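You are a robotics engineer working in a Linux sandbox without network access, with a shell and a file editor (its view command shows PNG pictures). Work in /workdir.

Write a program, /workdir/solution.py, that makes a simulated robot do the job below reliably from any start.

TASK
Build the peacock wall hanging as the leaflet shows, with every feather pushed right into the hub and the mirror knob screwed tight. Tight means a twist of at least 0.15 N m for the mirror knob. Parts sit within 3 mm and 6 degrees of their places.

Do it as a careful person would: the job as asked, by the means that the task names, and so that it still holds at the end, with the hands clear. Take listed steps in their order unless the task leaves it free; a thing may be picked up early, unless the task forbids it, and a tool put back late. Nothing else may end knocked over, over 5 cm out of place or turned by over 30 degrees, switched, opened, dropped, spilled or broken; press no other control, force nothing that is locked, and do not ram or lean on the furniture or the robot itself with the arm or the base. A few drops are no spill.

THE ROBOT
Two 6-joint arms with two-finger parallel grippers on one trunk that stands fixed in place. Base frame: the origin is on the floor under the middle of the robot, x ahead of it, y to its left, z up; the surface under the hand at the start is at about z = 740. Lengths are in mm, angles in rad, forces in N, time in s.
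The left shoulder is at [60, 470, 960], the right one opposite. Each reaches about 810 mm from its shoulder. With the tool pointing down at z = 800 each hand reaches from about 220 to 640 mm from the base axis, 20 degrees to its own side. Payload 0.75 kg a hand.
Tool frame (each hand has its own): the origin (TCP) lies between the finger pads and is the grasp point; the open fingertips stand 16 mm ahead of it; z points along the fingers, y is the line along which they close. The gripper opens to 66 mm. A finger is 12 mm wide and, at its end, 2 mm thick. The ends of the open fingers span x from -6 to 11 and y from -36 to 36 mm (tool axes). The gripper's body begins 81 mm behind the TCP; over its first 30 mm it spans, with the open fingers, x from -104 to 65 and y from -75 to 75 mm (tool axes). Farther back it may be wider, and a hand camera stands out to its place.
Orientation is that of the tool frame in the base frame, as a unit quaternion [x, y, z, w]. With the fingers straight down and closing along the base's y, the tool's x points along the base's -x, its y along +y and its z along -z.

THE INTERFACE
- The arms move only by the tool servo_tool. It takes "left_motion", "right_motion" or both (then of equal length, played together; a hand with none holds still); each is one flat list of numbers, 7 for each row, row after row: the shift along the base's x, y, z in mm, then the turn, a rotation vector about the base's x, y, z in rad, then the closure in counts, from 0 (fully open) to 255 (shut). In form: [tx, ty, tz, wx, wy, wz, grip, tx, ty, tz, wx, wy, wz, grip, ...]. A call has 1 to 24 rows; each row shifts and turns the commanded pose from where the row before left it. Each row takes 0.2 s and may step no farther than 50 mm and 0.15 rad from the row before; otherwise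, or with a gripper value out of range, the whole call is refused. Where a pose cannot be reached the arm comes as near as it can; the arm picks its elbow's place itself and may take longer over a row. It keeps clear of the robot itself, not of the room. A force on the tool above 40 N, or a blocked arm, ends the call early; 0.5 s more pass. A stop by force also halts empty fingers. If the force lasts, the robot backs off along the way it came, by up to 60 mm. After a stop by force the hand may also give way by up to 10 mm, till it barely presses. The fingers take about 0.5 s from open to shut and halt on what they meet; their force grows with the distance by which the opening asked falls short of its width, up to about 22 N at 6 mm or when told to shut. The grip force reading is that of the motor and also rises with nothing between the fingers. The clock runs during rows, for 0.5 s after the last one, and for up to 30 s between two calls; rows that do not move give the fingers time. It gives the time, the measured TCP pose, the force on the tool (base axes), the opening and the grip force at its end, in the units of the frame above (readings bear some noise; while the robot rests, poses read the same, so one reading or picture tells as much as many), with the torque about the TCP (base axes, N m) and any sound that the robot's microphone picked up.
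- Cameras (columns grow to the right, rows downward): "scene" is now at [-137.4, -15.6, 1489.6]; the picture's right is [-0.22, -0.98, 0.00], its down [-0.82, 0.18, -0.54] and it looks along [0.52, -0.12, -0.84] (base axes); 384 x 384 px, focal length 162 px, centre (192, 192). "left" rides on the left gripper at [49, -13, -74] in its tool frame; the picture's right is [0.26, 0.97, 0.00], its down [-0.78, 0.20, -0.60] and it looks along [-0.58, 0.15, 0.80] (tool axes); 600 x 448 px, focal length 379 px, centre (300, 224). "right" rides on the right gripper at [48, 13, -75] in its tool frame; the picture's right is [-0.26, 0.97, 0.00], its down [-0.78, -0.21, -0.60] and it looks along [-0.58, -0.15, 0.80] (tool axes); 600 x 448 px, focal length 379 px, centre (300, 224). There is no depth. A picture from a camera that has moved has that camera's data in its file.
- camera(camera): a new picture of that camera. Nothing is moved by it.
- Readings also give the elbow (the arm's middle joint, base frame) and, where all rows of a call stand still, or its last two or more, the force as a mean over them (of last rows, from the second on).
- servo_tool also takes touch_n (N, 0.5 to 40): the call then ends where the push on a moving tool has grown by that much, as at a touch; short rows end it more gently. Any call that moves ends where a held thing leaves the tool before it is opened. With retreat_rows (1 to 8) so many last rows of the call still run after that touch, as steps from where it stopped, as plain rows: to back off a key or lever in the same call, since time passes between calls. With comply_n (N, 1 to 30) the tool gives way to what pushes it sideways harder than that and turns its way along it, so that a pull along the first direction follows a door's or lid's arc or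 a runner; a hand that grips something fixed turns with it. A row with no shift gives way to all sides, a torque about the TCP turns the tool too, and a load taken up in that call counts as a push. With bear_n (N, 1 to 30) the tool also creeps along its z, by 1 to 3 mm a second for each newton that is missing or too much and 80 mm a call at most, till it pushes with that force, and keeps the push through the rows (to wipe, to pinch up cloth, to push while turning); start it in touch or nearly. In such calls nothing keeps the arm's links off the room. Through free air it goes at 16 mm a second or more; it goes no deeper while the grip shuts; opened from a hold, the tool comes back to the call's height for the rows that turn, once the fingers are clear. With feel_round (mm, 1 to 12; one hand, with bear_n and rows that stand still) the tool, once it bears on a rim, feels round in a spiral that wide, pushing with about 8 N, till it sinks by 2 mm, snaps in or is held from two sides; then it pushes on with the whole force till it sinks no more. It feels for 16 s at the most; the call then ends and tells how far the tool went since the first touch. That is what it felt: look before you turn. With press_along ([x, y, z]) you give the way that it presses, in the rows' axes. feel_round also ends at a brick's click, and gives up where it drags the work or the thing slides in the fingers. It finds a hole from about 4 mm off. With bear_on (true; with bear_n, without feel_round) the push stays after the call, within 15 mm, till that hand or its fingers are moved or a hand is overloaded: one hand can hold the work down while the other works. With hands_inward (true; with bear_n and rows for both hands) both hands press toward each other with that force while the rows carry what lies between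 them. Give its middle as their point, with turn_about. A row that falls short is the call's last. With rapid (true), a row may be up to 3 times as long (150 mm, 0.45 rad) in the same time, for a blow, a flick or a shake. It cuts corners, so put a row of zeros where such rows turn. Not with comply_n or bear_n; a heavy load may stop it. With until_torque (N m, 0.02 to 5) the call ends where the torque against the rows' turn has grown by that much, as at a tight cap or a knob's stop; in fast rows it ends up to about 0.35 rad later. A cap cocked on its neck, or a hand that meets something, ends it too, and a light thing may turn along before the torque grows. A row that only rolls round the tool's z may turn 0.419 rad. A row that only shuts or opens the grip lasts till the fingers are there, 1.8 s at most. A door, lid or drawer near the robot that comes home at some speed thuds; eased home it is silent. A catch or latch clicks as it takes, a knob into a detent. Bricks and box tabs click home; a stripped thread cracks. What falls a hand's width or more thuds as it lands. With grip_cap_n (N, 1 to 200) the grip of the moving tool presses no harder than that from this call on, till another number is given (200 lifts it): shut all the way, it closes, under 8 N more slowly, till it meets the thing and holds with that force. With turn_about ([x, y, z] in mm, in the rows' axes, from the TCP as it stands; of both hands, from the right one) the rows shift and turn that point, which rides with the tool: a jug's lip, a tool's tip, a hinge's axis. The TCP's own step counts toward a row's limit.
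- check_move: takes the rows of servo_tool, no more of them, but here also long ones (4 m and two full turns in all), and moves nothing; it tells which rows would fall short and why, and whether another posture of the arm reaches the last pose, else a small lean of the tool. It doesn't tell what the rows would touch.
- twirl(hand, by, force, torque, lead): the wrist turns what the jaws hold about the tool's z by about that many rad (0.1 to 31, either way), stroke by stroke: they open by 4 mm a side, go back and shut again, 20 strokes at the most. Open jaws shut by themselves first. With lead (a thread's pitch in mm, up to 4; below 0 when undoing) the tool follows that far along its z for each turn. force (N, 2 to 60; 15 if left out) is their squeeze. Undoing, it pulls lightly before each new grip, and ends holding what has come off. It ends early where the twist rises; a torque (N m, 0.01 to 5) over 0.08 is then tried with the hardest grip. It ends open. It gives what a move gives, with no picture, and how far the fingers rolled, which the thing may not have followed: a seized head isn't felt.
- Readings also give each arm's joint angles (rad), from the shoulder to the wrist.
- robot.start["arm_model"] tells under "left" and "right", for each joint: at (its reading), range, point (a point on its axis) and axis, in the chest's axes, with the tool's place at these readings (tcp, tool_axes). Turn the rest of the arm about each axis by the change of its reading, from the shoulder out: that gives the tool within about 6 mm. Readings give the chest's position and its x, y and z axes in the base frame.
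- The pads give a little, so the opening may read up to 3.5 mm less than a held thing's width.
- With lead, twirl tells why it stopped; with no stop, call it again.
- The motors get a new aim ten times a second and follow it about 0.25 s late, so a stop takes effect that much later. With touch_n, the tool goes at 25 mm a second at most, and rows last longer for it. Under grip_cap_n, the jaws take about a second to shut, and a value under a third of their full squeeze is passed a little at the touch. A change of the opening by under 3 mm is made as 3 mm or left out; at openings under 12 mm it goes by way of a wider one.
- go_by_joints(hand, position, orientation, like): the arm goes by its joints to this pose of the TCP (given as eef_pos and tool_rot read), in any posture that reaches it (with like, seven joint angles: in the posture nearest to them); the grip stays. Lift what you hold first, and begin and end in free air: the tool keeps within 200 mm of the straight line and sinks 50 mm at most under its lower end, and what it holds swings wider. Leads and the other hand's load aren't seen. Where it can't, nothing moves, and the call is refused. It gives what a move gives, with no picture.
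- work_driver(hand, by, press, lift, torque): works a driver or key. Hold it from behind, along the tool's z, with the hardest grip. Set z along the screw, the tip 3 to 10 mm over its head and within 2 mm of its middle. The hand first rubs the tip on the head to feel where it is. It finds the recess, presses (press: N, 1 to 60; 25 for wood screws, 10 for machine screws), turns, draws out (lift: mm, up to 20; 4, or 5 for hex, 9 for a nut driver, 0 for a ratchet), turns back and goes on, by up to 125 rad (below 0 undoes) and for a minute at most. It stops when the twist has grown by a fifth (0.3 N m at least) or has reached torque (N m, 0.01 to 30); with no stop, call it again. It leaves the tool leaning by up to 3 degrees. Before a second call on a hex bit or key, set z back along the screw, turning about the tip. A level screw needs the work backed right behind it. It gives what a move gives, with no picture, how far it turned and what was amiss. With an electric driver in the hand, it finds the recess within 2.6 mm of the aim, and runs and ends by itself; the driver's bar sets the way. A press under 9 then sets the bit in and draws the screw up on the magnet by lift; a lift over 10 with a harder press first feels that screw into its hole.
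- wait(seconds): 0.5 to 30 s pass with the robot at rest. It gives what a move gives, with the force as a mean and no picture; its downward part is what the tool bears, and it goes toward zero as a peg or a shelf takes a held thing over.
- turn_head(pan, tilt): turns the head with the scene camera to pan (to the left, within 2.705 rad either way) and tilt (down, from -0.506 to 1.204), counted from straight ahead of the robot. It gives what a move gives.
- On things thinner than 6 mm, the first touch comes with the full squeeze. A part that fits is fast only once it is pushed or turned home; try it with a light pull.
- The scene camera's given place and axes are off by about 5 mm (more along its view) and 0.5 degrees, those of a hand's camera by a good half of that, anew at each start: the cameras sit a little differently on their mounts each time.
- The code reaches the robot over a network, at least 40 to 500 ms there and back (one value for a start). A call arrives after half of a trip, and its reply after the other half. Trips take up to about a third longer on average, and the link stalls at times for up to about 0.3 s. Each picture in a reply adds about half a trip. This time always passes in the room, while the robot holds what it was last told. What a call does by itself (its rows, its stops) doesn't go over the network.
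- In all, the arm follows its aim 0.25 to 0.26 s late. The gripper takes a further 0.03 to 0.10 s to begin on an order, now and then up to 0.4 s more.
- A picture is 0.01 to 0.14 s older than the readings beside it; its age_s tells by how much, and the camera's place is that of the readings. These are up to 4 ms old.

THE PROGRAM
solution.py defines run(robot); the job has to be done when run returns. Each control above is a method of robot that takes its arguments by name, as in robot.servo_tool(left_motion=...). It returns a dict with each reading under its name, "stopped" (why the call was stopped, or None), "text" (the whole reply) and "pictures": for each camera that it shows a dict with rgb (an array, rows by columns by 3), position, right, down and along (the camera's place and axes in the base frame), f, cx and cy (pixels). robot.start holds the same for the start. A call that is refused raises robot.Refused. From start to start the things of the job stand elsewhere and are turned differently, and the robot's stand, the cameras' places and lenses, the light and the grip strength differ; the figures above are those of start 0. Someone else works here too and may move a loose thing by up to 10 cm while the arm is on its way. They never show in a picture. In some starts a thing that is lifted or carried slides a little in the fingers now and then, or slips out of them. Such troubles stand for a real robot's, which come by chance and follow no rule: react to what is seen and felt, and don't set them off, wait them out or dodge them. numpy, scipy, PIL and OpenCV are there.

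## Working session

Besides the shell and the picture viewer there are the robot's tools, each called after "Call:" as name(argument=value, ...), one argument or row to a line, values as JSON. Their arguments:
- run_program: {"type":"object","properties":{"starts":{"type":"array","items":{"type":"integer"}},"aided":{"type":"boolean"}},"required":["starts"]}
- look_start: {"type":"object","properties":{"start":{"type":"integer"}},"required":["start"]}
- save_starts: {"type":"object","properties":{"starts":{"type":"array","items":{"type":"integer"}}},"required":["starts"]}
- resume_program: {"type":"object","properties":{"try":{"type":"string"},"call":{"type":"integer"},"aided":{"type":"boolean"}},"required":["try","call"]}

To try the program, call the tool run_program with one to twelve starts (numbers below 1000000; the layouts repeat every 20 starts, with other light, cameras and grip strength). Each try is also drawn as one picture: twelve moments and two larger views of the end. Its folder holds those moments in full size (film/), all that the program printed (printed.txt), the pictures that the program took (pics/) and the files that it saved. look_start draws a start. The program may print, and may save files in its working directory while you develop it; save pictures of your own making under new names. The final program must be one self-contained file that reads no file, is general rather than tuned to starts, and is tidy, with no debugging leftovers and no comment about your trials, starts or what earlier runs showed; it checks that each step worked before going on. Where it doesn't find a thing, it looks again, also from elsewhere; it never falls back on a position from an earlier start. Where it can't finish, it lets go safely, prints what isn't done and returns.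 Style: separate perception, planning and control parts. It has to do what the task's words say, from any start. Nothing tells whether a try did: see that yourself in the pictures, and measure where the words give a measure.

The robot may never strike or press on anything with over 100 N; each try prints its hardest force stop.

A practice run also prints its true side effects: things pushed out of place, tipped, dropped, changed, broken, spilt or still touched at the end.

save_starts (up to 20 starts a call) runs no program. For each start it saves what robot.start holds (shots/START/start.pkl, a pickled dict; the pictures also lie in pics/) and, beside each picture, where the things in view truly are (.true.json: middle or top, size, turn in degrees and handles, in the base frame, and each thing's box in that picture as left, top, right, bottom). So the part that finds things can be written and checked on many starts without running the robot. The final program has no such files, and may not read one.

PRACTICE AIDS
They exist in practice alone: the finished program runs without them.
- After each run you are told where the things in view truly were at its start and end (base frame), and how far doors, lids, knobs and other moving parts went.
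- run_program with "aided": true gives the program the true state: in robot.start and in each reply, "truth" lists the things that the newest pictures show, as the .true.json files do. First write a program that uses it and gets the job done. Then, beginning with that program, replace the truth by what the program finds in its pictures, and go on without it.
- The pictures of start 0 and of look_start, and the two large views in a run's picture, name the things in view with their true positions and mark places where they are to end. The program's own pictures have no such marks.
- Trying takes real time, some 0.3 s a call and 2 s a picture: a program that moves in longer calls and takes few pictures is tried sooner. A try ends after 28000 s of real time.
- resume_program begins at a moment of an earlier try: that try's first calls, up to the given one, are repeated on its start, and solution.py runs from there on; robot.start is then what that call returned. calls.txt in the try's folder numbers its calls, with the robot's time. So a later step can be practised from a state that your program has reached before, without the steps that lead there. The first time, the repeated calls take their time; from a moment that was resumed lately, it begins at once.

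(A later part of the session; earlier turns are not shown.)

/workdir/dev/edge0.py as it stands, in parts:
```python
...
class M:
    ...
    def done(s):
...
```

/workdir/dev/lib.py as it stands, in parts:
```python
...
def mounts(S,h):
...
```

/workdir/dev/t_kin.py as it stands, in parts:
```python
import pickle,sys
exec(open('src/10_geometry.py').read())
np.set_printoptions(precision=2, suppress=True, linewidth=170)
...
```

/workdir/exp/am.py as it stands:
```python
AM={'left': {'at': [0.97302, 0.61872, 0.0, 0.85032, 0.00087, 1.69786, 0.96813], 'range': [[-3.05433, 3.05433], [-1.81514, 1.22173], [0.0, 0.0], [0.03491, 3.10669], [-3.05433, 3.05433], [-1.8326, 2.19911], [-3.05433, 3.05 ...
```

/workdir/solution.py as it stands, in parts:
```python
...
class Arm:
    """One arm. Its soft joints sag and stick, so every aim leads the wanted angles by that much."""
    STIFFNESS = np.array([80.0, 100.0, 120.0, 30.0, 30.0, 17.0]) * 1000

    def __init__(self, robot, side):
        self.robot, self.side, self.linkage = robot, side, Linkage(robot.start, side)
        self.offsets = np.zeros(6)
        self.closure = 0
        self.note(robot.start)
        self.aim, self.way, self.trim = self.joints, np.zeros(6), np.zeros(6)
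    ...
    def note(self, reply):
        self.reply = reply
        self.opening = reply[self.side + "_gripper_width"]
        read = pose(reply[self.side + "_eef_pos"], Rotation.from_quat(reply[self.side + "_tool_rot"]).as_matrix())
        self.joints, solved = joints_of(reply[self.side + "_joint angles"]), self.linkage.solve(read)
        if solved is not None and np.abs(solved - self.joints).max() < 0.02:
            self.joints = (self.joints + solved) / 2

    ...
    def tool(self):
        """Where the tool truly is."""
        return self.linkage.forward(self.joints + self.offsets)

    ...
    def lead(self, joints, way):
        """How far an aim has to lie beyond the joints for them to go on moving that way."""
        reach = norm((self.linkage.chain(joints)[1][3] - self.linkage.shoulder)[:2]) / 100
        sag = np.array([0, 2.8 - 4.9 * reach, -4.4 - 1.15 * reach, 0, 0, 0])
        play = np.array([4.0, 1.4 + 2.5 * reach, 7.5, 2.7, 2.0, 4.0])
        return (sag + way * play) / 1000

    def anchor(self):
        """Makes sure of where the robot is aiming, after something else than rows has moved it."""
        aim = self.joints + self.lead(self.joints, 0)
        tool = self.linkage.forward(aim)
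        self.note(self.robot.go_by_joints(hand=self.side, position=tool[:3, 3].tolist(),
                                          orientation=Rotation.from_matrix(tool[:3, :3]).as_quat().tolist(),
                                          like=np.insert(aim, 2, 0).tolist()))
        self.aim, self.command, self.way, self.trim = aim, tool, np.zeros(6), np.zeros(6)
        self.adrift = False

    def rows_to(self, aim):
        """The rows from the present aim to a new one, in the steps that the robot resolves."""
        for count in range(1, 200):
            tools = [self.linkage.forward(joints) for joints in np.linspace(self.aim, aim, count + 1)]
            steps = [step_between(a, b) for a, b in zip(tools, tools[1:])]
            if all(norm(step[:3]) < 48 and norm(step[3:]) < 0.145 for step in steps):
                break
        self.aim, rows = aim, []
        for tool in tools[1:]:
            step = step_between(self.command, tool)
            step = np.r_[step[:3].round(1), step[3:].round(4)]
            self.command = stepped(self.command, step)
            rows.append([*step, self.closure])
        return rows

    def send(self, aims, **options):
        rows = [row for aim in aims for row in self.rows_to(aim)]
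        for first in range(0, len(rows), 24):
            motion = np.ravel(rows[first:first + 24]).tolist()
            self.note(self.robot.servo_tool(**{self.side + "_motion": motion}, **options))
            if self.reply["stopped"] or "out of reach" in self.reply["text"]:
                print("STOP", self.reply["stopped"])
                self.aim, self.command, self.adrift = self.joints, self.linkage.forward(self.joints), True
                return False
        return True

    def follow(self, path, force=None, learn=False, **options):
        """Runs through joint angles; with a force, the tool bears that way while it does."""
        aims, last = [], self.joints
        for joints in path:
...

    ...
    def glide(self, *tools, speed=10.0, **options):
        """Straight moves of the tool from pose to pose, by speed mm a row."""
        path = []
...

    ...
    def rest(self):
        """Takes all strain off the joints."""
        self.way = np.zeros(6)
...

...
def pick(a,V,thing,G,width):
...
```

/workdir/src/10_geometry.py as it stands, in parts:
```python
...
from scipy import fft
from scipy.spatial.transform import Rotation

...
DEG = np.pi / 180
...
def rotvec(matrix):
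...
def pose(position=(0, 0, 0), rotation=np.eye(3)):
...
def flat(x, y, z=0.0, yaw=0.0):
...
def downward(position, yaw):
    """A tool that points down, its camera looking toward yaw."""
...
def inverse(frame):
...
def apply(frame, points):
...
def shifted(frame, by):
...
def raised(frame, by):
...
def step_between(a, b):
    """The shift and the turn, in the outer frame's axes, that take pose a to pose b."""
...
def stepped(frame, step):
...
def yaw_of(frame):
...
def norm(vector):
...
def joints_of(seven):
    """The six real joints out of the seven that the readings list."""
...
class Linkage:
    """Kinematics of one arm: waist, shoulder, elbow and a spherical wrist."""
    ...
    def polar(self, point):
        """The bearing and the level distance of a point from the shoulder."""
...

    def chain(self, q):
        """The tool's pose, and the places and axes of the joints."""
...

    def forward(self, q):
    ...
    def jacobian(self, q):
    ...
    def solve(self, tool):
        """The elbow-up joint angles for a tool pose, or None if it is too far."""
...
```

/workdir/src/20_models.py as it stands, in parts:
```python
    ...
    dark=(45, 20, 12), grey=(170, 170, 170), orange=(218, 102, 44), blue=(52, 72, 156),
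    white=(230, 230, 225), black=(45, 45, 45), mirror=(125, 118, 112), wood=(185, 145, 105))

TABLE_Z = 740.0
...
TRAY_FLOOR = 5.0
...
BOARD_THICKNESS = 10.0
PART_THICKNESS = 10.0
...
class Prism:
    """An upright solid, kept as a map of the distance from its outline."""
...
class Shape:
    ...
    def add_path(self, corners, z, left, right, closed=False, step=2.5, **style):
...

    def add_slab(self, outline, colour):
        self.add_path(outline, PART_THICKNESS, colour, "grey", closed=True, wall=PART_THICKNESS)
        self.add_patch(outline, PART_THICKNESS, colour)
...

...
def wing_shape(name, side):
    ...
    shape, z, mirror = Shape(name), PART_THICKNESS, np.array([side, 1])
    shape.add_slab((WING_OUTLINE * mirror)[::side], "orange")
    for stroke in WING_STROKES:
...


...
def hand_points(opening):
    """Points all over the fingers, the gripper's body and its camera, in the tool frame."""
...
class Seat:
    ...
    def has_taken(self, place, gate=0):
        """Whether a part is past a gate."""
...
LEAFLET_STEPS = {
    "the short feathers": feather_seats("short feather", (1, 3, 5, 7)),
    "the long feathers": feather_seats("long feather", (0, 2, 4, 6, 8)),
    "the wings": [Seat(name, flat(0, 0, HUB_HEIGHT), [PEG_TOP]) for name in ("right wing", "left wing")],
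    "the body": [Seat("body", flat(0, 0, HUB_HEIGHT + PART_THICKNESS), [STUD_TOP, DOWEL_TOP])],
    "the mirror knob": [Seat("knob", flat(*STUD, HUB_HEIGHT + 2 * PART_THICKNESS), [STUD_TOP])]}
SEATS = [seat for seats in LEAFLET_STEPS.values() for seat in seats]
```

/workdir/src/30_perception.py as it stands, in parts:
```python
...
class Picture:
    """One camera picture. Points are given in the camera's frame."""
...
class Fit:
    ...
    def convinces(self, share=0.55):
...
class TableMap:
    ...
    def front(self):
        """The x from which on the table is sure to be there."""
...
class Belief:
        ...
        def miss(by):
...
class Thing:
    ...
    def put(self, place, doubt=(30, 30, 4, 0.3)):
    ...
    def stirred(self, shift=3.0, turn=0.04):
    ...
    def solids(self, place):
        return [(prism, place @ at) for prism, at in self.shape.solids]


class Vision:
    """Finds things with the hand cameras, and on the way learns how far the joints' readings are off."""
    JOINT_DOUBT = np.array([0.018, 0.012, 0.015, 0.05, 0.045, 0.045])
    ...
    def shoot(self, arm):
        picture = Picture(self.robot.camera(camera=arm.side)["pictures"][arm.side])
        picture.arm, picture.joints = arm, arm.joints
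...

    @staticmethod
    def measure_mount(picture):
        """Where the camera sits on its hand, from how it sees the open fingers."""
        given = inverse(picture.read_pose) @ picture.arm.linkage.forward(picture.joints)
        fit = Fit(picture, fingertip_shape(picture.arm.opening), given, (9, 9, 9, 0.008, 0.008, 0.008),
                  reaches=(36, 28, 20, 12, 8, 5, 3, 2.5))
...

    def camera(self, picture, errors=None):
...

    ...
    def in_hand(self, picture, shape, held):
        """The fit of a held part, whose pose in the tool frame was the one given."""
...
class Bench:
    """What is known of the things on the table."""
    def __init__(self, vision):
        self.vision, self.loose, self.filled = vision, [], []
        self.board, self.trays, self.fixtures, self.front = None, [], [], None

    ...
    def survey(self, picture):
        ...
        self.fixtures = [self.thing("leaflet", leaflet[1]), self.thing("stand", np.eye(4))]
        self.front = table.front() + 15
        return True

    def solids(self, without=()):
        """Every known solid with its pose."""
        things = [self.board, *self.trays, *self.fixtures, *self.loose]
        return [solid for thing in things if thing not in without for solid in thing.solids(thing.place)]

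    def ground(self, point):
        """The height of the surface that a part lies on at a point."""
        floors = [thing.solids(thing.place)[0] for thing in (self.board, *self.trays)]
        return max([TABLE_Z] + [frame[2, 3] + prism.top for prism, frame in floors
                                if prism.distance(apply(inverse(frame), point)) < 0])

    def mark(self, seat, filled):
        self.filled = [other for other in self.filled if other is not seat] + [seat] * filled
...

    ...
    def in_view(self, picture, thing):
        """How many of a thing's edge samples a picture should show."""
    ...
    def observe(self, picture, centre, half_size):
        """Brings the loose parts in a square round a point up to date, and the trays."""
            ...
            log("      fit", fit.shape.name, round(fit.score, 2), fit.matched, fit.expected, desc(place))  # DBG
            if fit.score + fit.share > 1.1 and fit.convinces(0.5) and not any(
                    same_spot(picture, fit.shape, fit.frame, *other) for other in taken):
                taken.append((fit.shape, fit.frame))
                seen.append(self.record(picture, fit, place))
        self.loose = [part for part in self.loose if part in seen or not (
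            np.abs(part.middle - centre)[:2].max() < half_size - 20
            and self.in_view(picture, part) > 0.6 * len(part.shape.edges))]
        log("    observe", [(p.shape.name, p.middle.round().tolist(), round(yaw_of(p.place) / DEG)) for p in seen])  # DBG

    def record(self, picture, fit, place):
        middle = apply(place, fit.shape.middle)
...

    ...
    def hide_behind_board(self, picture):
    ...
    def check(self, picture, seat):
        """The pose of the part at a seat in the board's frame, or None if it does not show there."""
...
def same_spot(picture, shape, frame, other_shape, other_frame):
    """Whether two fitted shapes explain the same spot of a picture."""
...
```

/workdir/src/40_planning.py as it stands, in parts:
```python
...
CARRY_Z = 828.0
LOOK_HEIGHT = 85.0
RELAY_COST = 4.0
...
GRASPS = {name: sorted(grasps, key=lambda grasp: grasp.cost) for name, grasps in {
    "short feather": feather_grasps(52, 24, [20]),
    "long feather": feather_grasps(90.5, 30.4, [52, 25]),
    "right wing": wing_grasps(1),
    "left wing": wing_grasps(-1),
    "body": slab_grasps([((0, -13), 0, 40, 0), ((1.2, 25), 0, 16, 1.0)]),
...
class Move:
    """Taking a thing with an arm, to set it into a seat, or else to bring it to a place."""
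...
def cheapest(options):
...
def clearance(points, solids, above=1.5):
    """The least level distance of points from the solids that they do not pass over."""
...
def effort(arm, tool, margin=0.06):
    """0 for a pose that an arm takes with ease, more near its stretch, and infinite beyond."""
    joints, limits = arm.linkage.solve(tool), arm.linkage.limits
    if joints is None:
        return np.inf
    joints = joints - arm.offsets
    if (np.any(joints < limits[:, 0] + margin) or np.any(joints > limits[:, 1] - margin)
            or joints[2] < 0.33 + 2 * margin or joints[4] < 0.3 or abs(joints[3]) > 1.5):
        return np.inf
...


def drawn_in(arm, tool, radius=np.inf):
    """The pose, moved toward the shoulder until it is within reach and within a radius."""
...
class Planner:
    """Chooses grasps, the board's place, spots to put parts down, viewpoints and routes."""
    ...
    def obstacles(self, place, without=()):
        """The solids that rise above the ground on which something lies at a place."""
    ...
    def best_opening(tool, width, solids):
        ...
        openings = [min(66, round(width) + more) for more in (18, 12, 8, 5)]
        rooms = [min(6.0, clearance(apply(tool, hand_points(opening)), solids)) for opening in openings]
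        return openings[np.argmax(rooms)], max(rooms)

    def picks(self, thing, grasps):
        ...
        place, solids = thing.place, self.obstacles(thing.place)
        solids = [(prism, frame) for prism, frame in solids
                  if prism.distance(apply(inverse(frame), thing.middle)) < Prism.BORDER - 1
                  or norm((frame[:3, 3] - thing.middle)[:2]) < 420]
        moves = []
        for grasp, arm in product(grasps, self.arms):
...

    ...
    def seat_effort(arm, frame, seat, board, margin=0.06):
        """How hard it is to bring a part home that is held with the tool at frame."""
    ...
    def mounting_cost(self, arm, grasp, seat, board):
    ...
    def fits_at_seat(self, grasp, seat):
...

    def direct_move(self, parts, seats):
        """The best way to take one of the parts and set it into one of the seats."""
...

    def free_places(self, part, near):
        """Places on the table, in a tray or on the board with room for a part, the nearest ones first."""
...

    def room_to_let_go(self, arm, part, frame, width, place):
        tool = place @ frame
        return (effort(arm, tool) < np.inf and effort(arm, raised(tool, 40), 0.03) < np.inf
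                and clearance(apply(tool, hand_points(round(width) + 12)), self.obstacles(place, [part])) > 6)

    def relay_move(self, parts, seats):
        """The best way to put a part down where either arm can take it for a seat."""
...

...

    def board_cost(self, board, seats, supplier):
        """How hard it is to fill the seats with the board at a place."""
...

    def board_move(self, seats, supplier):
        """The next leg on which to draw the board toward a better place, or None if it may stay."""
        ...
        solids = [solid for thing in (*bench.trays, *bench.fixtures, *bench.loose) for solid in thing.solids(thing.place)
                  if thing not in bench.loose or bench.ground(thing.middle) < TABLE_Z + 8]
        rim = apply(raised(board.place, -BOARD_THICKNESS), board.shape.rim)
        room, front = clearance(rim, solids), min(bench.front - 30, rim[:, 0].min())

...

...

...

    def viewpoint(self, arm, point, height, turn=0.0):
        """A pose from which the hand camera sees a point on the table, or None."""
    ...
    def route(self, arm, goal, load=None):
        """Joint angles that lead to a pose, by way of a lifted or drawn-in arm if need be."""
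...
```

```bash
cd /workdir && python3 - <<'E'
p='src/40_planning.py'; s=open(p).read()
a=s.index('    def direct_move('); b=s.index('    def free_places(')
s=s[:a]+'''    def direct_moves(self, part, seats):
        """For each seat, the best way to take a part straight there, or None."""
        board = self.bench.board.place
        picks = self.picks(part, [grasp for grasp in GRASPS[part.shape.name] if grasp.final])
        best = []
        for seat in seats:
            moves = [Move(pick.cost + self.mounting_cost(pick.arm, pick.grasp, seat, board),
                          pick.arm, part, pick.grasp, pick.opening, seat) for pick in picks if seat.shape is part.shape]
            best.append(next((move for move in sorted(moves, key=lambda move: move.cost)
                              if move.cost < np.inf and self.fits_at_seat(move.grasp, seat)), None))
        return best

'''+s[b:]
a=s.index('    def relay_move('); b=s.index('    def board_cost(')
s=s[:a]+'''    def relay_move(self, part, seats):
        """The best way to put a part down where either arm can take it for one of the seats."""
        board, moves = self.bench.board.place, []
        finals = [(grasp.cost + self.mounting_cost(arm, grasp, seat, board), arm, grasp)
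                  for arm, grasp, seat in product(self.arms, GRASPS[part.shape.name], seats)
                  if grasp.final and seat.shape is part.shape and self.fits_at_seat(grasp, seat)]
        finals = sorted((final for final in finals if final[0] < np.inf), key=lambda final: final[0])[:12]
        picks = sorted(self.picks(part, GRASPS[part.shape.name]), key=lambda pick: pick.cost)[:25]
        if not finals or not picks:
            return None
        takers = {picks[0].arm, finals[0][1]}
        near = part.middle if len(takers) == 1 else np.array([self.bench.front, 0, 0])
        for place in self.free_places(part, near):
            then = next((cost + effort(arm, place @ grasp.frame) for cost, arm, grasp in finals
                         if self.room_to_let_go(arm, part, grasp, place)), None)
            first = then is not None and next(
                (pick for pick in picks if self.room_to_let_go(pick.arm, part, pick.grasp, place)), None)
            if first:
                cost = RELAY_COST + first.cost + then + effort(first.arm, place @ first.grasp.frame)
                moves.append(Move(cost, first.arm, part, first.grasp, first.opening, place=place))
                if len(moves) > 40 or cost < RELAY_COST + picks[0].cost + finals[0][0] + 0.3:
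                    break
        return cheapest(moves)

    def next_move(self, parts, seats):
        """Pairs parts with seats and returns the first move; a part that lies on the board goes first."""
        bench = self.bench
        for part, seat in product(parts, seats):
            if part.shape is seat.shape and seat.has_taken(inverse(bench.board.place) @ part.place):
                return self.direct_moves(part, [seat])[0]
        table = [self.direct_moves(part, seats) for part in parts]
        costs = np.array([[min(move.cost if move else np.inf, 2 * RELAY_COST) + 100 * (part.shape is not seat.shape)
                           for move, seat in zip(moves, seats)] for moves, part in zip(table, parts)])
        pairs = sorted(zip(*linear_sum_assignment(costs)),
                       key=lambda pair: (not bench.on_board(parts[pair[0]]), costs[pair]))
        for row, column in pairs:
            moves = [table[row][column]]
            if costs[row, column] > RELAY_COST + 1:
                moves.append(self.relay_move(parts[row], [seats[column]]))
            if any(moves):
                return cheapest(filter(None, moves))
        return None

'''+s[b:]
s=s.replace('''    def room_to_let_go(self, arm, part, frame, width, place):
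        tool = place @ frame
        return (effort(arm, tool) < np.inf and effort(arm, raised(tool, 40), 0.03) < np.inf
                and clearance(apply(tool, hand_points(round(width) + 12)), self.obstacles(place, [part])) > 6)
''','''    def room_to_let_go(self, arm, part, grasp, place):
        tool, points = place @ grasp.frame, hand_points(round(grasp.width) + 12)
        return (effort(arm, tool) < np.inf and effort(arm, raised(tool, 40), 0.03) < np.inf
                and clearance(apply(tool, points), self.obstacles(place, [part])) > 6)
''')
s=s.replace('''        solids = [(prism, frame) for prism, frame in solids
                  if prism.distance(apply(inverse(frame), thing.middle)) < Prism.BORDER - 1
                  or norm((frame[:3, 3] - thing.middle)[:2]) < 420]
''','')
s=s.replace('''                  if thing not in bench.loose or bench.ground(thing.middle) < TABLE_Z + 8]''','''                  if thing not in bench.loose or not bench.on_board(thing)]''')
s=s.replace("min(bench.front - 30, rim","min(bench.front - 50, rim")
s=s.replace('''        rooms = [min(6.0, clearance(apply(tool, hand_points(opening)), solids)) for opening in openings]
        return openings[np.argmax(rooms)], max(rooms)
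''','''        rooms = []
        for opening in openings:
            rooms.append(clearance(apply(tool, hand_points(opening)), solids))
            if rooms[-1] > 5:
                break
        return openings[np.argmax(rooms)], max(rooms)
''')
open(p,'w').write(s)

p='src/10_geometry.py'; s=open(p).read()
s=s.replace('from scipy.spatial','from scipy.optimize import linear_sum_assignment\nfrom scipy.spatial')
open(p,'w').write(s)

p='src/20_models.py'; s=open(p).read()
s=s.replace('''    def add_slab(self, outline, colour):
        self.add_path(outline, PART_THICKNESS, colour, "grey",''','''    def add_slab(self, outline, colour, ground="grey"):
        self.add_path(outline, PART_THICKNESS, colour, ground,''')
s=s.replace('''[::side], "orange")''','''[::side], "orange", "straw")''').replace('wood=(185, 145, 105))','wood=(185, 145, 105),\n    straw=(181, 161, 105))')
open(p,'w').write(s)

p='src/30_perception.py'; s=open(p).read()
s=s.replace('''        self.front = table.front() + 15
''','''        self.front = min(table.front() + 40, *(apply(tray.place, tray.shape.rim)[:, 0].min() for tray in self.trays))
''')
s=s.replace('''    def mark(self, seat, filled):''','''    def on_board(self, part):
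        return self.ground(part.middle) > TABLE_Z + TRAY_FLOOR + 3

    def mark(self, seat, filled):''')
a=s.index('        self.loose = [part for part in self.loose if part in seen or not ('); b=s.index('        log("    observe"')
s=s[:a]+'''        for part in self.loose:
            if (part not in seen and np.abs(part.middle - centre)[:2].max() < half_size
                    and self.in_view(picture, part) > 0.5 * len(part.shape.edges) and not vision.follow(picture, part)):
                self.forget(part)
'''+s[b:]
s=s.replace('''            if fit.score + fit.share > 1.1 and fit.convinces(0.5) and not any(
                    same_spot(picture, fit.shape, fit.frame, *other) for other in taken):''','''            if (fit.score + fit.share > 1.1 and fit.convinces(0.5)
                    and not any(fixture.covers(apply(place, fit.shape.middle)) for fixture in self.fixtures)
                    and not any(same_spot(picture, fit.shape, fit.frame, *other) for other in taken)):''')
s=s.replace('''    def record(self, picture, fit, place):''','''    def forget(self, part):
        self.loose = [other for other in self.loose if other is not part]
        self.last_seen[part.shape] = part.middle

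    def record(self, picture, fit, place):''')
s=s.replace('''        self.vision, self.loose, self.filled = vision, [], []''','''        self.vision, self.loose, self.filled, self.last_seen = vision, [], [], {}''')
s=s.replace('''        floors = [thing.solids(thing.place)[0] for thing in (self.board, *self.trays)]
        return max([TABLE_Z] + [frame[2, 3] + prism.top for prism, frame in floors
                                if prism.distance(apply(inverse(frame), point)) < 0])
''','''        if self.board.covers(point):
            return TABLE_Z + BOARD_THICKNESS
        return TABLE_Z + TRAY_FLOOR * any(tray.covers(point) for tray in self.trays)
''')
s=s.replace('''    def on_board(self, part):
        return self.ground(part.middle) > TABLE_Z + TRAY_FLOOR + 3

''','')
s=s.replace('''        return [(prism, place @ at) for prism, at in self.shape.solids]
''','''        return [(prism, place @ at) for prism, at in self.shape.solids]

    def covers(self, point):
        return self.shape.solids[0][0].distance(apply(inverse(self.place), point)) < 0
''')
open(p,'w').write(s)
p='src/40_planning.py'; s=open(p).read()
s=s.replace("bench.on_board(parts[pair[0]])","bench.board.covers(parts[pair[0]].middle)").replace("not bench.on_board(thing)","not board.covers(thing.middle)")
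open(p,'w').write(s)
E
cat > src/50_control.py <<'E'
# ======================================================================================
# Control
# ======================================================================================

class Setback(Exception):
    """A step has not worked out; the job then looks again and plans anew."""


class Arm:
    """One arm. Its soft joints sag and stick, so every aim leads the wanted angles by that much."""
    STIFFNESS = np.array([80.0, 100.0, 120.0, 30.0, 30.0, 17.0]) * 1000

    def __init__(self, robot, side):
        self.robot, self.side, self.linkage = robot, side, Linkage(robot.start, side)
        self.offsets = np.zeros(6)
        self.closure = 0
        self.note(robot.start)
        self.way, self.trim = np.zeros(6), np.zeros(6)
        self.aim, self.command, self.adrift = self.joints, self.linkage.forward(self.joints), True

    def note(self, reply):
        self.reply = reply
        self.opening = reply[self.side + "_gripper_width"]
        read = pose(reply[self.side + "_eef_pos"], Rotation.from_quat(reply[self.side + "_tool_rot"]).as_matrix())
        self.joints, solved = joints_of(reply[self.side + "_joint angles"]), self.linkage.solve(read)
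        if solved is not None and np.abs(solved - self.joints).max() < 0.02:
            self.joints = (self.joints + solved) / 2

    @property
    def tool(self):
        """Where the tool truly is."""
        return self.linkage.forward(self.joints + self.offsets)

    def joints_for(self, tool):
        joints = self.linkage.solve(tool)
        if joints is None or not self.linkage.allows(joints - self.offsets):
            raise Setback("a pose is out of reach")
        return joints - self.offsets

    def lead(self, joints, way):
        """How far an aim has to lie beyond the joints for them to go on moving that way."""
        reach = norm((self.linkage.chain(joints)[1][3] - self.linkage.shoulder)[:2]) / 100
        sag = np.array([0, 2.8 - 4.9 * reach, -4.4 - 1.15 * reach, 0, 0, 0])
        play = np.array([4.0, 1.4 + 2.5 * reach, 7.5, 2.7, 2.0, 4.0])
        return (sag + way * play) / 1000

    def strain(self, joints, force):
        """How far an aim has to lie beyond the joints for the tool to bear with a force."""
        return 0 if force is None else self.linkage.jacobian(joints + self.offsets)[:3].T @ force / self.STIFFNESS

    def anchor(self):
        """Makes sure of where the robot is aiming, after something else than rows has moved it."""
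        aim = self.joints + self.lead(self.joints, 0)
        tool = self.linkage.forward(aim)
        self.note(self.robot.go_by_joints(hand=self.side, position=tool[:3, 3].tolist(),
                                          orientation=Rotation.from_matrix(tool[:3, :3]).as_quat().tolist(),
                                          like=np.insert(aim, 2, 0).tolist()))
        self.aim, self.command, self.way, self.adrift = aim, tool, np.zeros(6), False

    def rows_to(self, aim):
        """The rows from the present aim to a new one, in the steps that the robot resolves."""
        for count in range(1, 200):
            tools = [self.linkage.forward(joints) for joints in np.linspace(self.aim, aim, count + 1)]
            steps = [step_between(a, b) for a, b in zip(tools, tools[1:])]
            if all(norm(step[:3]) < 48 and norm(step[3:]) < 0.145 for step in steps) and (
                    np.abs(aim - self.aim).max() < 0.3 * count):
                break
        self.aim, rows = aim, []
        for tool in tools[1:]:
            step = step_between(self.command, tool)
            step = np.r_[step[:3].round(1), step[3:].round(4)]
            self.command = stepped(self.command, step)
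            rows.append([*step, self.closure])
        return rows

    def send(self, aims, **options):
        rows = [row for aim in aims for row in self.rows_to(aim)]
        for first in range(0, len(rows), 24):
            motion = np.ravel(rows[first:first + 24]).tolist()
            self.note(self.robot.servo_tool(**{self.side + "_motion": motion}, **options))
            if self.reply["stopped"] or "out of reach" in self.reply["text"]:
                log("STOP", self.reply["text"])  # DBG
                self.aim, self.command, self.adrift = self.joints, self.linkage.forward(self.joints), True
                raise Setback(self.reply["stopped"] or "the arm fell short")

    def follow(self, path, force=None, learn=False):
        """Runs through joint angles; with a force, the tool bears that way while it does."""
        aims, last = [], self.joints
        for joints in path:
            self.way = np.where(np.abs(joints - last) > 0.0004, np.sign(joints - last), self.way)
            aims.append(joints + self.lead(joints, self.way) + self.trim + self.strain(joints, force))
            last = joints
        self.send(aims + aims[-1:])
        if learn:
            self.trim += 0.25 * np.clip(path[-1] - self.joints, -0.006, 0.006)

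    def glide(self, *tools, speed=10.0, **options):
        """Straight moves of the tool from pose to pose, by speed mm a row."""
        path = []
        for start, end in zip((self.tool, *tools), tools):
            step = step_between(start, end)
            count = int(np.ceil(max(norm(step[:3]), 200 * norm(step[3:]), 0.1) / speed))
            path += [self.joints_for(stepped(start, step * (i + 1) / count)) for i in range(count)]
        if np.abs(np.diff([self.joints, *path], axis=0)).max() > 0.5:
            raise Setback("the wrist would have to swing round")
        self.follow(path, **options)

    def rest(self):
        """Takes all strain off the joints."""
        self.way = np.zeros(6)
        self.send([self.joints + self.lead(self.joints, 0) + self.trim])

    def set_opening(self, opening):
        """The fingers go to this opening during the next move."""
        self.closure = round(255 * (1 - min(opening, 66) / 66))

    def grip(self, opening):
        self.set_opening(opening)
        self.send([self.aim] * 4)


class Hand:
    """What one arm does with things. load is the part that it holds, at the pose held in the tool frame."""
    TIP_DIP = 0.045
    STROKE = 2.6

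    def __init__(self, arm, bench, planner):
        self.arm, self.bench, self.planner, self.vision = arm, bench, planner, bench.vision
        self.load = self.held = self.grasp = None
        self.engaged = self.parked = False

    def rise(self, height=CARRY_Z):
        """Straight up, and inward where the arm is too short for that."""
        arm, tool = self.arm, self.arm.tool
        if tool[2, 3] < height - 5:
            stops = [drawn_in(arm, raised(tool, by)) for by in np.linspace(0, height - tool[2, 3], 4)[1:]]
            arm.glide(*[stop for stop in stops if stop is not None], speed=12)
        if arm.adrift:
            arm.anchor()

    def travel(self, tool):
        self.rise()
        self.parked = False
        load = None if self.load is None else apply(self.held, self.load.shape.rim)
        path = self.planner.route(self.arm, tool, load)
        if path is None:
            raise Setback("there is no way to a pose")
        if path:
            before = [self.arm.joints, *path][-2]
            run_in = (path[-1] - before) * min(0.5, 0.06 / np.abs(path[-1] - before).max())
            self.arm.follow([*path[:-1], path[-1] - run_in, path[-1]])

    def park(self):
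        if not self.parked:
            self.travel(self.planner.parking(self.arm))
            self.parked = True

    def look_at(self, point, height, turn=0.0):
        """A picture of a point on the table, or None if this hand cannot get one."""
        tool = self.planner.viewpoint(self.arm, point, height, turn)
        if tool is None:
            return None
        self.arm.set_opening(66)
        self.travel(tool)
        return self.vision.shoot(self.arm)

    def hover(self, tool):
        """Goes to where the camera has a good look before the tool comes down to a pose."""
        above = drawn_in(self.arm, raised(tool, max(LOOK_HEIGHT, CARRY_Z - tool[2, 3])))
        if above is None:
            raise Setback("a pose is out of reach")
        self.travel(above)

    def take(self, move):
        """Comes down from above a thing and shuts the fingers on it."""
        arm, thing, before = self.arm, move.thing, move.tool
        arm.glide(drawn_in(arm, shifted(raised(before, 40), before[:3, 0] * (8, 8, 0))), learn=True)
        thing.stirred(1.5, 0.02)
        if not self.vision.follow(self.vision.shoot(arm), thing) or norm((move.tool - before)[:3, 3]) > 7:
            raise Setback(f"the {thing.shape.name} is not where it was")
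        arm.set_opening(move.opening)
        arm.glide(raised(move.tool, 16), speed=6, learn=True)
        arm.glide(move.tool, speed=3)
        log("  down", st(step_between(move.tool, arm.tool)), move.opening)  # DBG
        if arm.tool[2, 3] > move.tool[2, 3] + 3:
            thing.stirred()
            raise Setback(f"the fingers did not get round the {thing.shape.name}")
        self.grasp, self.held = move.grasp, inverse(arm.tool) @ thing.place
        arm.grip(0)
        thing.stirred()
        log("  grip", arm.opening, move.grasp.width)  # DBG
        if abs(arm.opening + 1 - move.grasp.width) > 4:
            raise Setback(f"the fingers missed the {thing.shape.name}")
        if thing is not self.bench.board:
            self.load = thing
            self.bench.forget(thing)

    def let_go(self, by=10):
        arm = self.arm
        arm.rest()
        arm.grip(arm.opening + by)
        self.load, self.engaged = None, False
        self.rise(max(CARRY_Z, arm.tool[2, 3] + 40))

    def holds(self):
        return self.load is not None and self.arm.opening > 0.5 * self.grasp.width

    def sight_load(self):
        """Takes a picture and measures how the part sits in the fingers."""
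        if not self.holds():
            raise Setback(f"the {self.load.shape.name} has slipped out")
        picture, shape = self.vision.shoot(self.arm), self.load.shape
        self.bench.hide_behind_board(picture)
        fit = self.vision.in_hand(picture, shape, self.held)
        log("    in hand", fit.matched, fit.expected, st(step_between(self.held, self.vision.mounts[self.arm] @ fit.frame)), self.arm.opening)  # DBG
        if fit.convinces(0.35):
            self.held = self.vision.mounts[self.arm] @ fit.frame
        elif self.grasp.final:
            raise Setback(f"the {shape.name} does not show in the fingers")
        picture.solids = self.load.solids(inverse(self.vision.mounts[self.arm]) @ self.held)
        return picture

    def sight(self, seat, touched=False):
        """Measures the part and the board, and returns the part's pose in the board's frame."""
        board = self.bench.board
        board.stirred(*((3.0, 0.04) if touched else (0.7, 0.006)))
        before = board.place  # DBG
        if not self.vision.follow(self.sight_load(), board, roam=120):
            raise Setback("the board does not show")
        place = inverse(board.place) @ self.arm.tool @ self.held
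        log("  sight", desc(inverse(seat.place) @ place), "board moved", st(step_between(before, board.place)), *sounds(self.arm))  # DBG
        return place

    def tool_for(self, place):
        """The tool's pose that puts the part at a place in the board's frame."""
        place = self.bench.board.place @ place
        if not self.load.shape.round:
            return place @ inverse(self.held)
        tool = downward(place[:3, 3], self.arm.linkage.polar(place[:3, 3])[0] + self.STROKE)
        return tool @ pose(-self.held[:3, 3])

    def enter(self, seat, gate):
        """Brings the part past the slot's mouth or a pin's top."""
        arm, distance = self.arm, seat.gates[gate]
        if seat.slides:
            ready = seat.before(distance + 12, 8, self.TIP_DIP)
            way = [seat.before(distance + 5, -1, self.TIP_DIP), seat.before(distance - 9, -1, self.TIP_DIP)]
        else:
            ready, way = seat.before(distance + 5.5), [seat.before(distance - 5)]
        for attempt in range(8):
            if attempt and seat.slides:
                arm.glide(self.tool_for(way[0]), speed=4)
            arm.glide(self.tool_for(ready), speed=5, learn=not attempt and not gate)
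            self.engaged = gate > 0
            self.sight(seat, touched=attempt > 0)
            self.engaged = True
            arm.glide(*map(self.tool_for, way), speed=2)
            if seat.has_taken(self.sight(seat, touched=True), gate):
                return
            log("RETRY enter", seat.shape.name)  # DBG
        self.engaged = gate > 0
        raise Setback(f"the {seat.shape.name} does not go in")

    def press_home(self, seat):
        arm = self.arm
        inward = -(self.bench.board.place @ seat.place)[:3, :3] @ seat.entry
        if seat.slides:
            arm.glide(self.tool_for(seat.before(4, 0, 0.01)), speed=2)
        for force in (2, 3, 4.5, 6):
            arm.glide(self.tool_for(seat.before(-1)), speed=1.5, force=inward * force)
            if seat.miss(self.sight(seat, touched=True))[0] < 1.0:
                return
            log("RETRY press", seat.shape.name)  # DBG

    def mount(self, seat):
        """Sets the part in the fingers into its seat and lets go of it."""
        place = inverse(self.bench.board.place) @ self.arm.tool @ self.held
        self.engaged = seat.has_taken(place)
        if self.engaged:
            place = self.sight(seat, touched=True)
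        else:
            self.rise(self.arm.tool[2, 3] + 60)
            self.sight_load()
            above = drawn_in(self.arm, self.tool_for(seat.before(seat.gates[0] + 12, 0)))
            self.travel(drawn_in(self.arm, raised(above, max(12, CARRY_Z + 5 - above[2, 3]))))
            place = self.sight(seat)
            if self.planner.seat_effort(self.arm, inverse(self.held), seat, self.bench.board.place, 0.01) == np.inf:
                raise Setback("the seat is out of reach with this grasp")
        for gate in range(len(seat.gates)):
            if not seat.has_taken(place, gate):
                self.enter(seat, gate)
        if seat.shape.round:
            self.screw(seat)
        else:
            self.press_home(seat)
        self.let_go()

    def screw(self, seat):
        pass

    def put_down(self, place):
        arm, part = self.arm, self.load
        self.rise(arm.tool[2, 3] + 60)
        self.sight_load()
        tool = place @ self.grasp.frame
        self.hover(tool)
        self.sight_load()
        levelled = place @ inverse(self.held)
        if not part.shape.round and effort(arm, levelled, 0.02) < np.inf:
            tool = levelled
        lowest = apply(tool @ self.held, part.shape.rim)[:, 2].min()
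        tool = raised(tool, place[2, 3] + 0.5 - lowest)
        arm.glide(raised(tool, 14), learn=True)
        arm.glide(tool, speed=3)
        lying = arm.tool @ self.held
        self.let_go()
        self.bench.loose.append(part.put(flat(*lying[:2, 3], place[2, 3], yaw_of(lying)), (4, 4, 1.5, 0.1)))

    def drag(self, place):
        """Draws the board, held by a pin, along the table."""
        board = self.bench.board
        shift = (place - board.place)[:3, 3] * (1, 1, 0)
        start = self.arm.tool
        try:
            self.arm.glide(shifted(start, shift), speed=4)
        finally:
            board.put(shifted(board.place, (self.arm.tool - start)[:3, 3] * (1, 1, 0)), (10, 10, 0.5, 0.2))
        self.let_go(14)

    def recover(self):
        """After a setback, leaves the hand empty and clear of everything."""
        arm = self.arm
        if self.load is not None:
            self.bench.last_seen[self.load.shape] = arm.tool[:3, 3]
        if self.holds() and not self.engaged:
            self.rise()
            for place in self.planner.free_places(self.load, arm.tool[:3, 3]):
                if self.planner.room_to_let_go(arm, self.load, self.grasp, place):
                    self.grasp = copy(self.grasp)
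                    self.grasp.final = False
                    return self.put_down(place)
        self.let_go(10 if arm.closure == 255 else 0)


E
cat > src/60_job.py <<'E'
# ======================================================================================
# The job
# ======================================================================================

class Job:
    SETBACKS = 14

    def __init__(self, robot):
        self.robot = robot
        arms = [Arm(robot, side) for side in ("left", "right")]
        self.vision = Vision(robot, arms)
        self.bench = Bench(self.vision)
        self.planner = Planner(self.bench, arms)
        self.hands = {arm: Hand(arm, self.bench, self.planner) for arm in arms}
        self.active = None
        self.drags = 0

    def use(self, arm):
        """The hand of an arm, with the other one out of its way."""
        if self.active is not None and self.active.arm is not arm:
            self.active.park()
        self.active = self.hands[arm]
        return self.active

    def nearest_arms(self, point):
        return sorted(self.hands, key=lambda arm: arm.linkage.polar(point)[1])

    def look_at(self, point, height, turn=0.0, arms=None):
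        for arm in arms or self.nearest_arms(point):
            if self.planner.viewpoint(arm, point, height, turn) is not None:
                return self.use(arm).look_at(point, height, turn)
        return None

    def survey(self):
        for arm, hand in self.hands.items():
            hand.rise()
            self.vision.shoot(arm)
            hand.park()
        for pan, tilt in ((0, 0.91), (0, 0.75), (0.25, 1.0), (-0.25, 1.0)):
            self.robot.turn_head(pan=pan, tilt=tilt)
            if self.bench.survey(Picture(self.robot.camera(camera="scene")["pictures"]["scene"])):
                return
        raise Setback("the board, the trays and the leaflet do not all show")

    def find_board(self, arm=None, turn=0.0):
        """A picture of the board, whose place is then known."""
        board = self.bench.board
        for height, swing in ((150, 0), (230, 0), (230, 1), (300, -1)):
            picture = self.look_at(board.place[:3, 3], height, turn + swing, arm and [arm])
            if picture and self.vision.follow(picture, board, roam=140):
                return picture
        raise Setback("the board does not show")

    def calibrate(self, arm):
        """Views of the board from three sides tell how far the joints' readings are off."""
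        for turn in (0, 1.3, -1.3):
            self.find_board(arm, turn)
            log("cal", arm.side, arm.offsets * 1e3, desc(self.bench.board.place))  # DBG

    def open_seats(self, seats=SEATS):
        return [seat for seat in seats if seat not in self.bench.filled]

    def missing(self, seats):
        """The shapes of which fewer parts are known than these seats need."""
        shapes = [seat.shape for seat in self.open_seats(seats)]
        return [shape for shape in shapes if len(self.bench.parts(shape)) < shapes.count(shape)]

    def scan(self, point, height=210, turn=0.0):
        picture = self.look_at(point, height, turn)
        if picture:
            self.bench.observe(picture, point, 190)

    def search(self, seats):
        """Looks over the table, outward from where such parts were last, until the seats have theirs."""
        bench = self.bench
        for height, turn in ((210, 0.0), (170, 1.0)):
            points = [np.array(point) for point in product((300, 490, 680), range(-600, 601, 200), [TABLE_Z])]
            points += [bench.last_seen[shape] for shape in set(self.missing(seats)) if shape in bench.last_seen]
            while points and self.missing(seats):
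                shape = self.missing(seats)[0]
                hints = [part.middle for part in bench.parts(shape)] or [bench.board.middle]
                hint = bench.last_seen.get(shape, np.mean(hints, 0))
                points.sort(key=lambda point: norm((point - hint)[:2]))
                self.scan(points.pop(0), height, turn)

    def review(self, seat, picture):
        """Checks in a picture whether a seat's part is home; one that is only on its way counts as loose."""
        bench = self.bench
        bench.mark(seat, False)
        place = bench.check(picture, seat)
        if place is None:
            return False
        back, beside, turn = seat.miss(place)
        log("  review", seat.shape.name, desc(inverse(seat.place) @ place))  # DBG
        if np.hypot(back, beside) < 2.2 and turn < 4.5 * DEG:
            bench.mark(seat, True)
        else:
            bench.loose.append(bench.thing(seat.shape.name, bench.board.place @ place, (2, 2, 1, 0.05)))
        return True

    def confirm(self, seat):
        hand, board = self.active, self.bench.board
        hand.arm.grip(66)
        picture = self.vision.shoot(hand.arm)
        board.stirred()
        if self.vision.follow(picture, board, roam=60) and self.review(seat, picture):
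            return
        for turn in (0, 1.3, -1.3):
            if self.review(seat, self.find_board(turn=turn)):
                return

    def plan(self, seats):
        bench, planner = self.bench, self.planner
        parts = [part for part in bench.loose if any(part.shape is seat.shape for seat in seats)]
        if not parts:
            return None
        if self.drags > 0:
            supplier = self.nearest_arms(np.mean([part.middle for part in parts], 0))[0]
            later = [seat for seat in self.open_seats() if not seat.slides]
            move = planner.board_move(seats if seats[0].slides else later, supplier)
            self.drags = self.drags - 1 if move else 0
            if move:
                return move
        return planner.next_move(parts, seats)

    def approach(self, move, seats):
        """Looks at a thing from above; returns the move as it is best in the light of that, or None."""
        hand = self.use(move.arm)
        hand.arm.set_opening(66)
        hand.hover(move.tool)
        picture, before = self.vision.shoot(hand.arm), move.tool
        if move.thing is self.bench.board:
            move.thing.stirred()
            seen = self.vision.follow(picture, move.thing, roam=140)
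            return move if seen and norm((move.tool - before)[:3, 3]) < 10 else None
        self.bench.observe(picture, move.thing.middle, 130)
        if move.thing not in self.bench.loose or norm(step_between(before, move.tool) * (1, 1, 1, 99, 99, 99)) > 15:
            return None
        picks = [pick for pick in self.planner.picks(move.thing, [move.grasp]) if pick.arm is move.arm]
        if not picks or picks[0].cost > move.cost + 1:
            return None
        move.opening = picks[0].opening
        return move

    def advance(self, seats):
        """Makes one move toward filling the seats."""
        if self.missing(seats):
            self.search(seats)
        move = self.plan(seats)
        if move is None:
            self.drags = 3
            raise Setback("no part for the next seat is in reach")
        log("MOVE", move.arm.side, move.thing.shape.name, desc(move.thing.place), gd(move.grasp), "cost %.1f" % move.cost, "seat %d" % SEATS.index(move.seat) if move.seat else desc(move.place))  # DBG
        if self.approach(move, seats) is None:
            log("RETRY approach")  # DBG
            return
        hand = self.active
        hand.take(move)
        if move.thing is self.bench.board:
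            hand.drag(move.place)
            hand.arm.grip(66)
            if not self.vision.follow(self.vision.shoot(hand.arm), move.thing, roam=60):
                self.find_board()
            log("  dragged", desc(move.thing.place))  # DBG
        elif move.seat is None:
            hand.put_down(move.place)
        else:
            try:
                hand.mount(move.seat)
            except Setback:
                hand.recover()
                self.confirm(move.seat)
                raise
            self.confirm(move.seat)

    def fill(self, seats):
        """Carries out one step of the leaflet; tells whether it is done."""
        setbacks, self.drags = 0, 6
        for _ in range(12 + 8 * len(seats)):
            if not self.open_seats(seats) or setbacks > self.SETBACKS:
                break
            try:
                self.advance(self.open_seats(seats))
            except Setback as setback:
                print("Setback:", setback)
                setbacks += 1
                self.active.recover()
        return not self.open_seats(seats)

    def run(self):
        self.survey()
        for arm, tray in zip(self.hands, self.bench.trays):
            self.calibrate(arm)
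            for x in (-75, 75):
                self.scan(apply(tray.place, (x, 0, 0)))
        self.search(SEATS)
        for title, seats in LEAFLET_STEPS.items():
            if not self.fill(seats):
                break
        self.active.park()


def run(robot):
    Job(robot).run()
E
python3 - <<'E'
p='/workdir/src/10_geometry.py'; s=open(p).read()
s=s.replace('''    def chain(self, q):''','''    def allows(self, q, margin=0.0):
        return np.all(q > self.limits[:, 0] + margin) and np.all(q < self.limits[:, 1] - margin)

    def chain(self, q):''')
open(p,'w').write(s)
p='/workdir/src/40_planning.py'; s=open(p).read()
s=s.replace('''    joints, limits = arm.linkage.solve(tool), arm.linkage.limits
''','''    joints = arm.linkage.solve(tool)
''').replace('''    if (np.any(joints < limits[:, 0] + margin) or np.any(joints > limits[:, 1] - margin)
            or joints[2] < 0.33 + 2 * margin or joints[4] < 0.3 or abs(joints[3]) > 1.5):''','''    if not arm.linkage.allows(joints, margin) or joints[2] < 0.33 + 2 * margin or joints[4] < 0.3 or abs(joints[3]) > 1.5:''')
s=s.replace('''    def viewpoint(self''','''    @staticmethod
    def parking(arm):
        return downward(arm.linkage.shoulder + (220, 0, 0), 0)

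    def viewpoint(self''')
open(p,'w').write(s)
p='/workdir/src/30_perception.py'; s=open(p).read()
s=s.replace("for thing in things if thing not in without for solid","for thing in things if thing and thing not in without for solid")
open(p,'w').write(s)
E
cat > exp/dbg.py <<'E'


import pickle, time as _time
np.set_printoptions(precision=1, suppress=True, linewidth=190)
_LOG = []
_CALLS = [0, 0]
_QUIET = ("Setback", "RETRY", "STOP")
def log(*a):
    _LOG.append("%4d/%03d " % tuple(_CALLS) + " ".join(str(x) for x in a))
_print = print
def print(*a):
    log("PRINT", *a)
def desc(T): return '[%.1f %.1f %.1f | %.1f %.1f %.1f]' % (*T[:3, 3], *(rotvec(T) / DEG))
def st(v): return '[%.1f %.1f %.1f | %.1f %.1f %.1f]' % (*v[:3], *(v[3:] / DEG))
def gd(g): return 'w%.0f lean(%.0f %.0f)' % (g.width, *np.degrees(np.arcsin(g.frame[:2, 2])))
def sounds(a): return [l for l in a.reply['text'].split('\n') if any(w in l for w in ('sound', 'click', 'thud', 'heard', 'microphone'))]
class _Spy:
    def __init__(self, robot): self.r = robot; self.start = robot.start; self.Refused = robot.Refused; self.truth = None
    def __getattr__(self, name):
        def call(**k):
            reply = getattr(self.r, name)(**k); _CALLS[0] += 1
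            if name == "camera": _CALLS[1] += 1
            return reply
        return call
_run = run
def run(robot):
    robot.start.setdefault('arm_model', AM)
    t0, c0 = _time.time(), _time.process_time()
    try:
        _run(_Spy(robot))
    except Exception:
        import traceback; log("PRINT CRASH", traceback.format_exc()[-900:])
    open("log.txt", "w").write("\n".join(_LOG) + "\n")
    from collections import Counter
    _print("\n".join(l for l in _LOG if "PRINT" in l)[-1200:])
    _print(dict(Counter(l.split("RETRY ")[1] for l in _LOG if "RETRY" in l)), "moves", sum("MOVE" in l for l in _LOG), _CALLS, "real %.0f cpu %.0f" % (_time.time() - t0, _time.process_time() - c0))
E
cat > build.sh <<'E'
#!/bin/bash
cd /workdir
if [ "$1" = final ]; then cat src/*.py | grep -v '# DBG$' > solution.py; else cat src/*.py exp/am.py $1 exp/dbg.py > solution.py; fi
python3 -m py_compile solution.py && rm -rf __pycache__
E
chmod +x build.sh; ./build.sh; head -c 200 exp/am.py; python3 dev/t_plan.py "[0,1,4,14]"
```

```text
AM={'left': {'at': [0.97302, 0.61872, 0.0, 0.85032, 0.00087, 1.69786, 0.96813], 'range': [[-3.05433, 3.05433], [-1.81514, 1.22173], [0.0, 0.0], [0.03491, 3.10669], [-3.05433, 3.05433], [-1.8326, 2.1990 Dr[-60, 0] r0/0.0 r0/0.0 r0/0.0 r-0/0.5 | Dr[0, 40] l0/0.0 l0/0.0 l0/0.0 l0/0.0 RELAY(l w7 t10 c1.9 [460.  23. 750.]) r10/1.8 | r-0/0.0 r0/0.0 | r-0/0.0 | r0/0.0 | 5s
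1 r0/0.0 r0/0.0 r0/0.0 RELAY(r w24 t0 c0.0 [ 293. -448.  745.]) r10/1.4 | Dr[-30, 40] Dl[-20, 40] l0/0.0 l0/0.0 l20/3.1 l20/3.1 RELAY(l w7 t0 c1.5 [222. -44. 740.]) r0/0.0 | Dl[0, -40] r0/0.0 r-6/0.4 | r-0/0.1 | r-0/0.1 | 3s
4 Dr[-40, 20] r0/0.0 r10/1.1 r10/1.1 RELAY(r w24 t0 c0.0 [306. -28. 750.]) l0/0.2 | l0/0.0 l0/0.0 l0/0.0 RELAY(l w30 t10 c0.4 [ 290. -203.  740.]) r0/0.2 RELAY(l w30 t10 c0.4 [ 290. -203.  740.]) r20/3.3 | r0/0.0 r0/0.0 | r0/0.0 | r0/0.0 | 8s
14 r0/0.0 r0/0.0 r0/0.3 RELAY(r w24 t0 c0.0 [ 285. -452.  745.]) r20/3.1 | Dr[-20, 30] Dr[-20, 20] l0/0.0 l0/0.0 l0/0.0 l0/0.0 l0/0.0 | r-0/0.0 r0/0.0 | r0/0.0 | r0/0.0 | 2s
```

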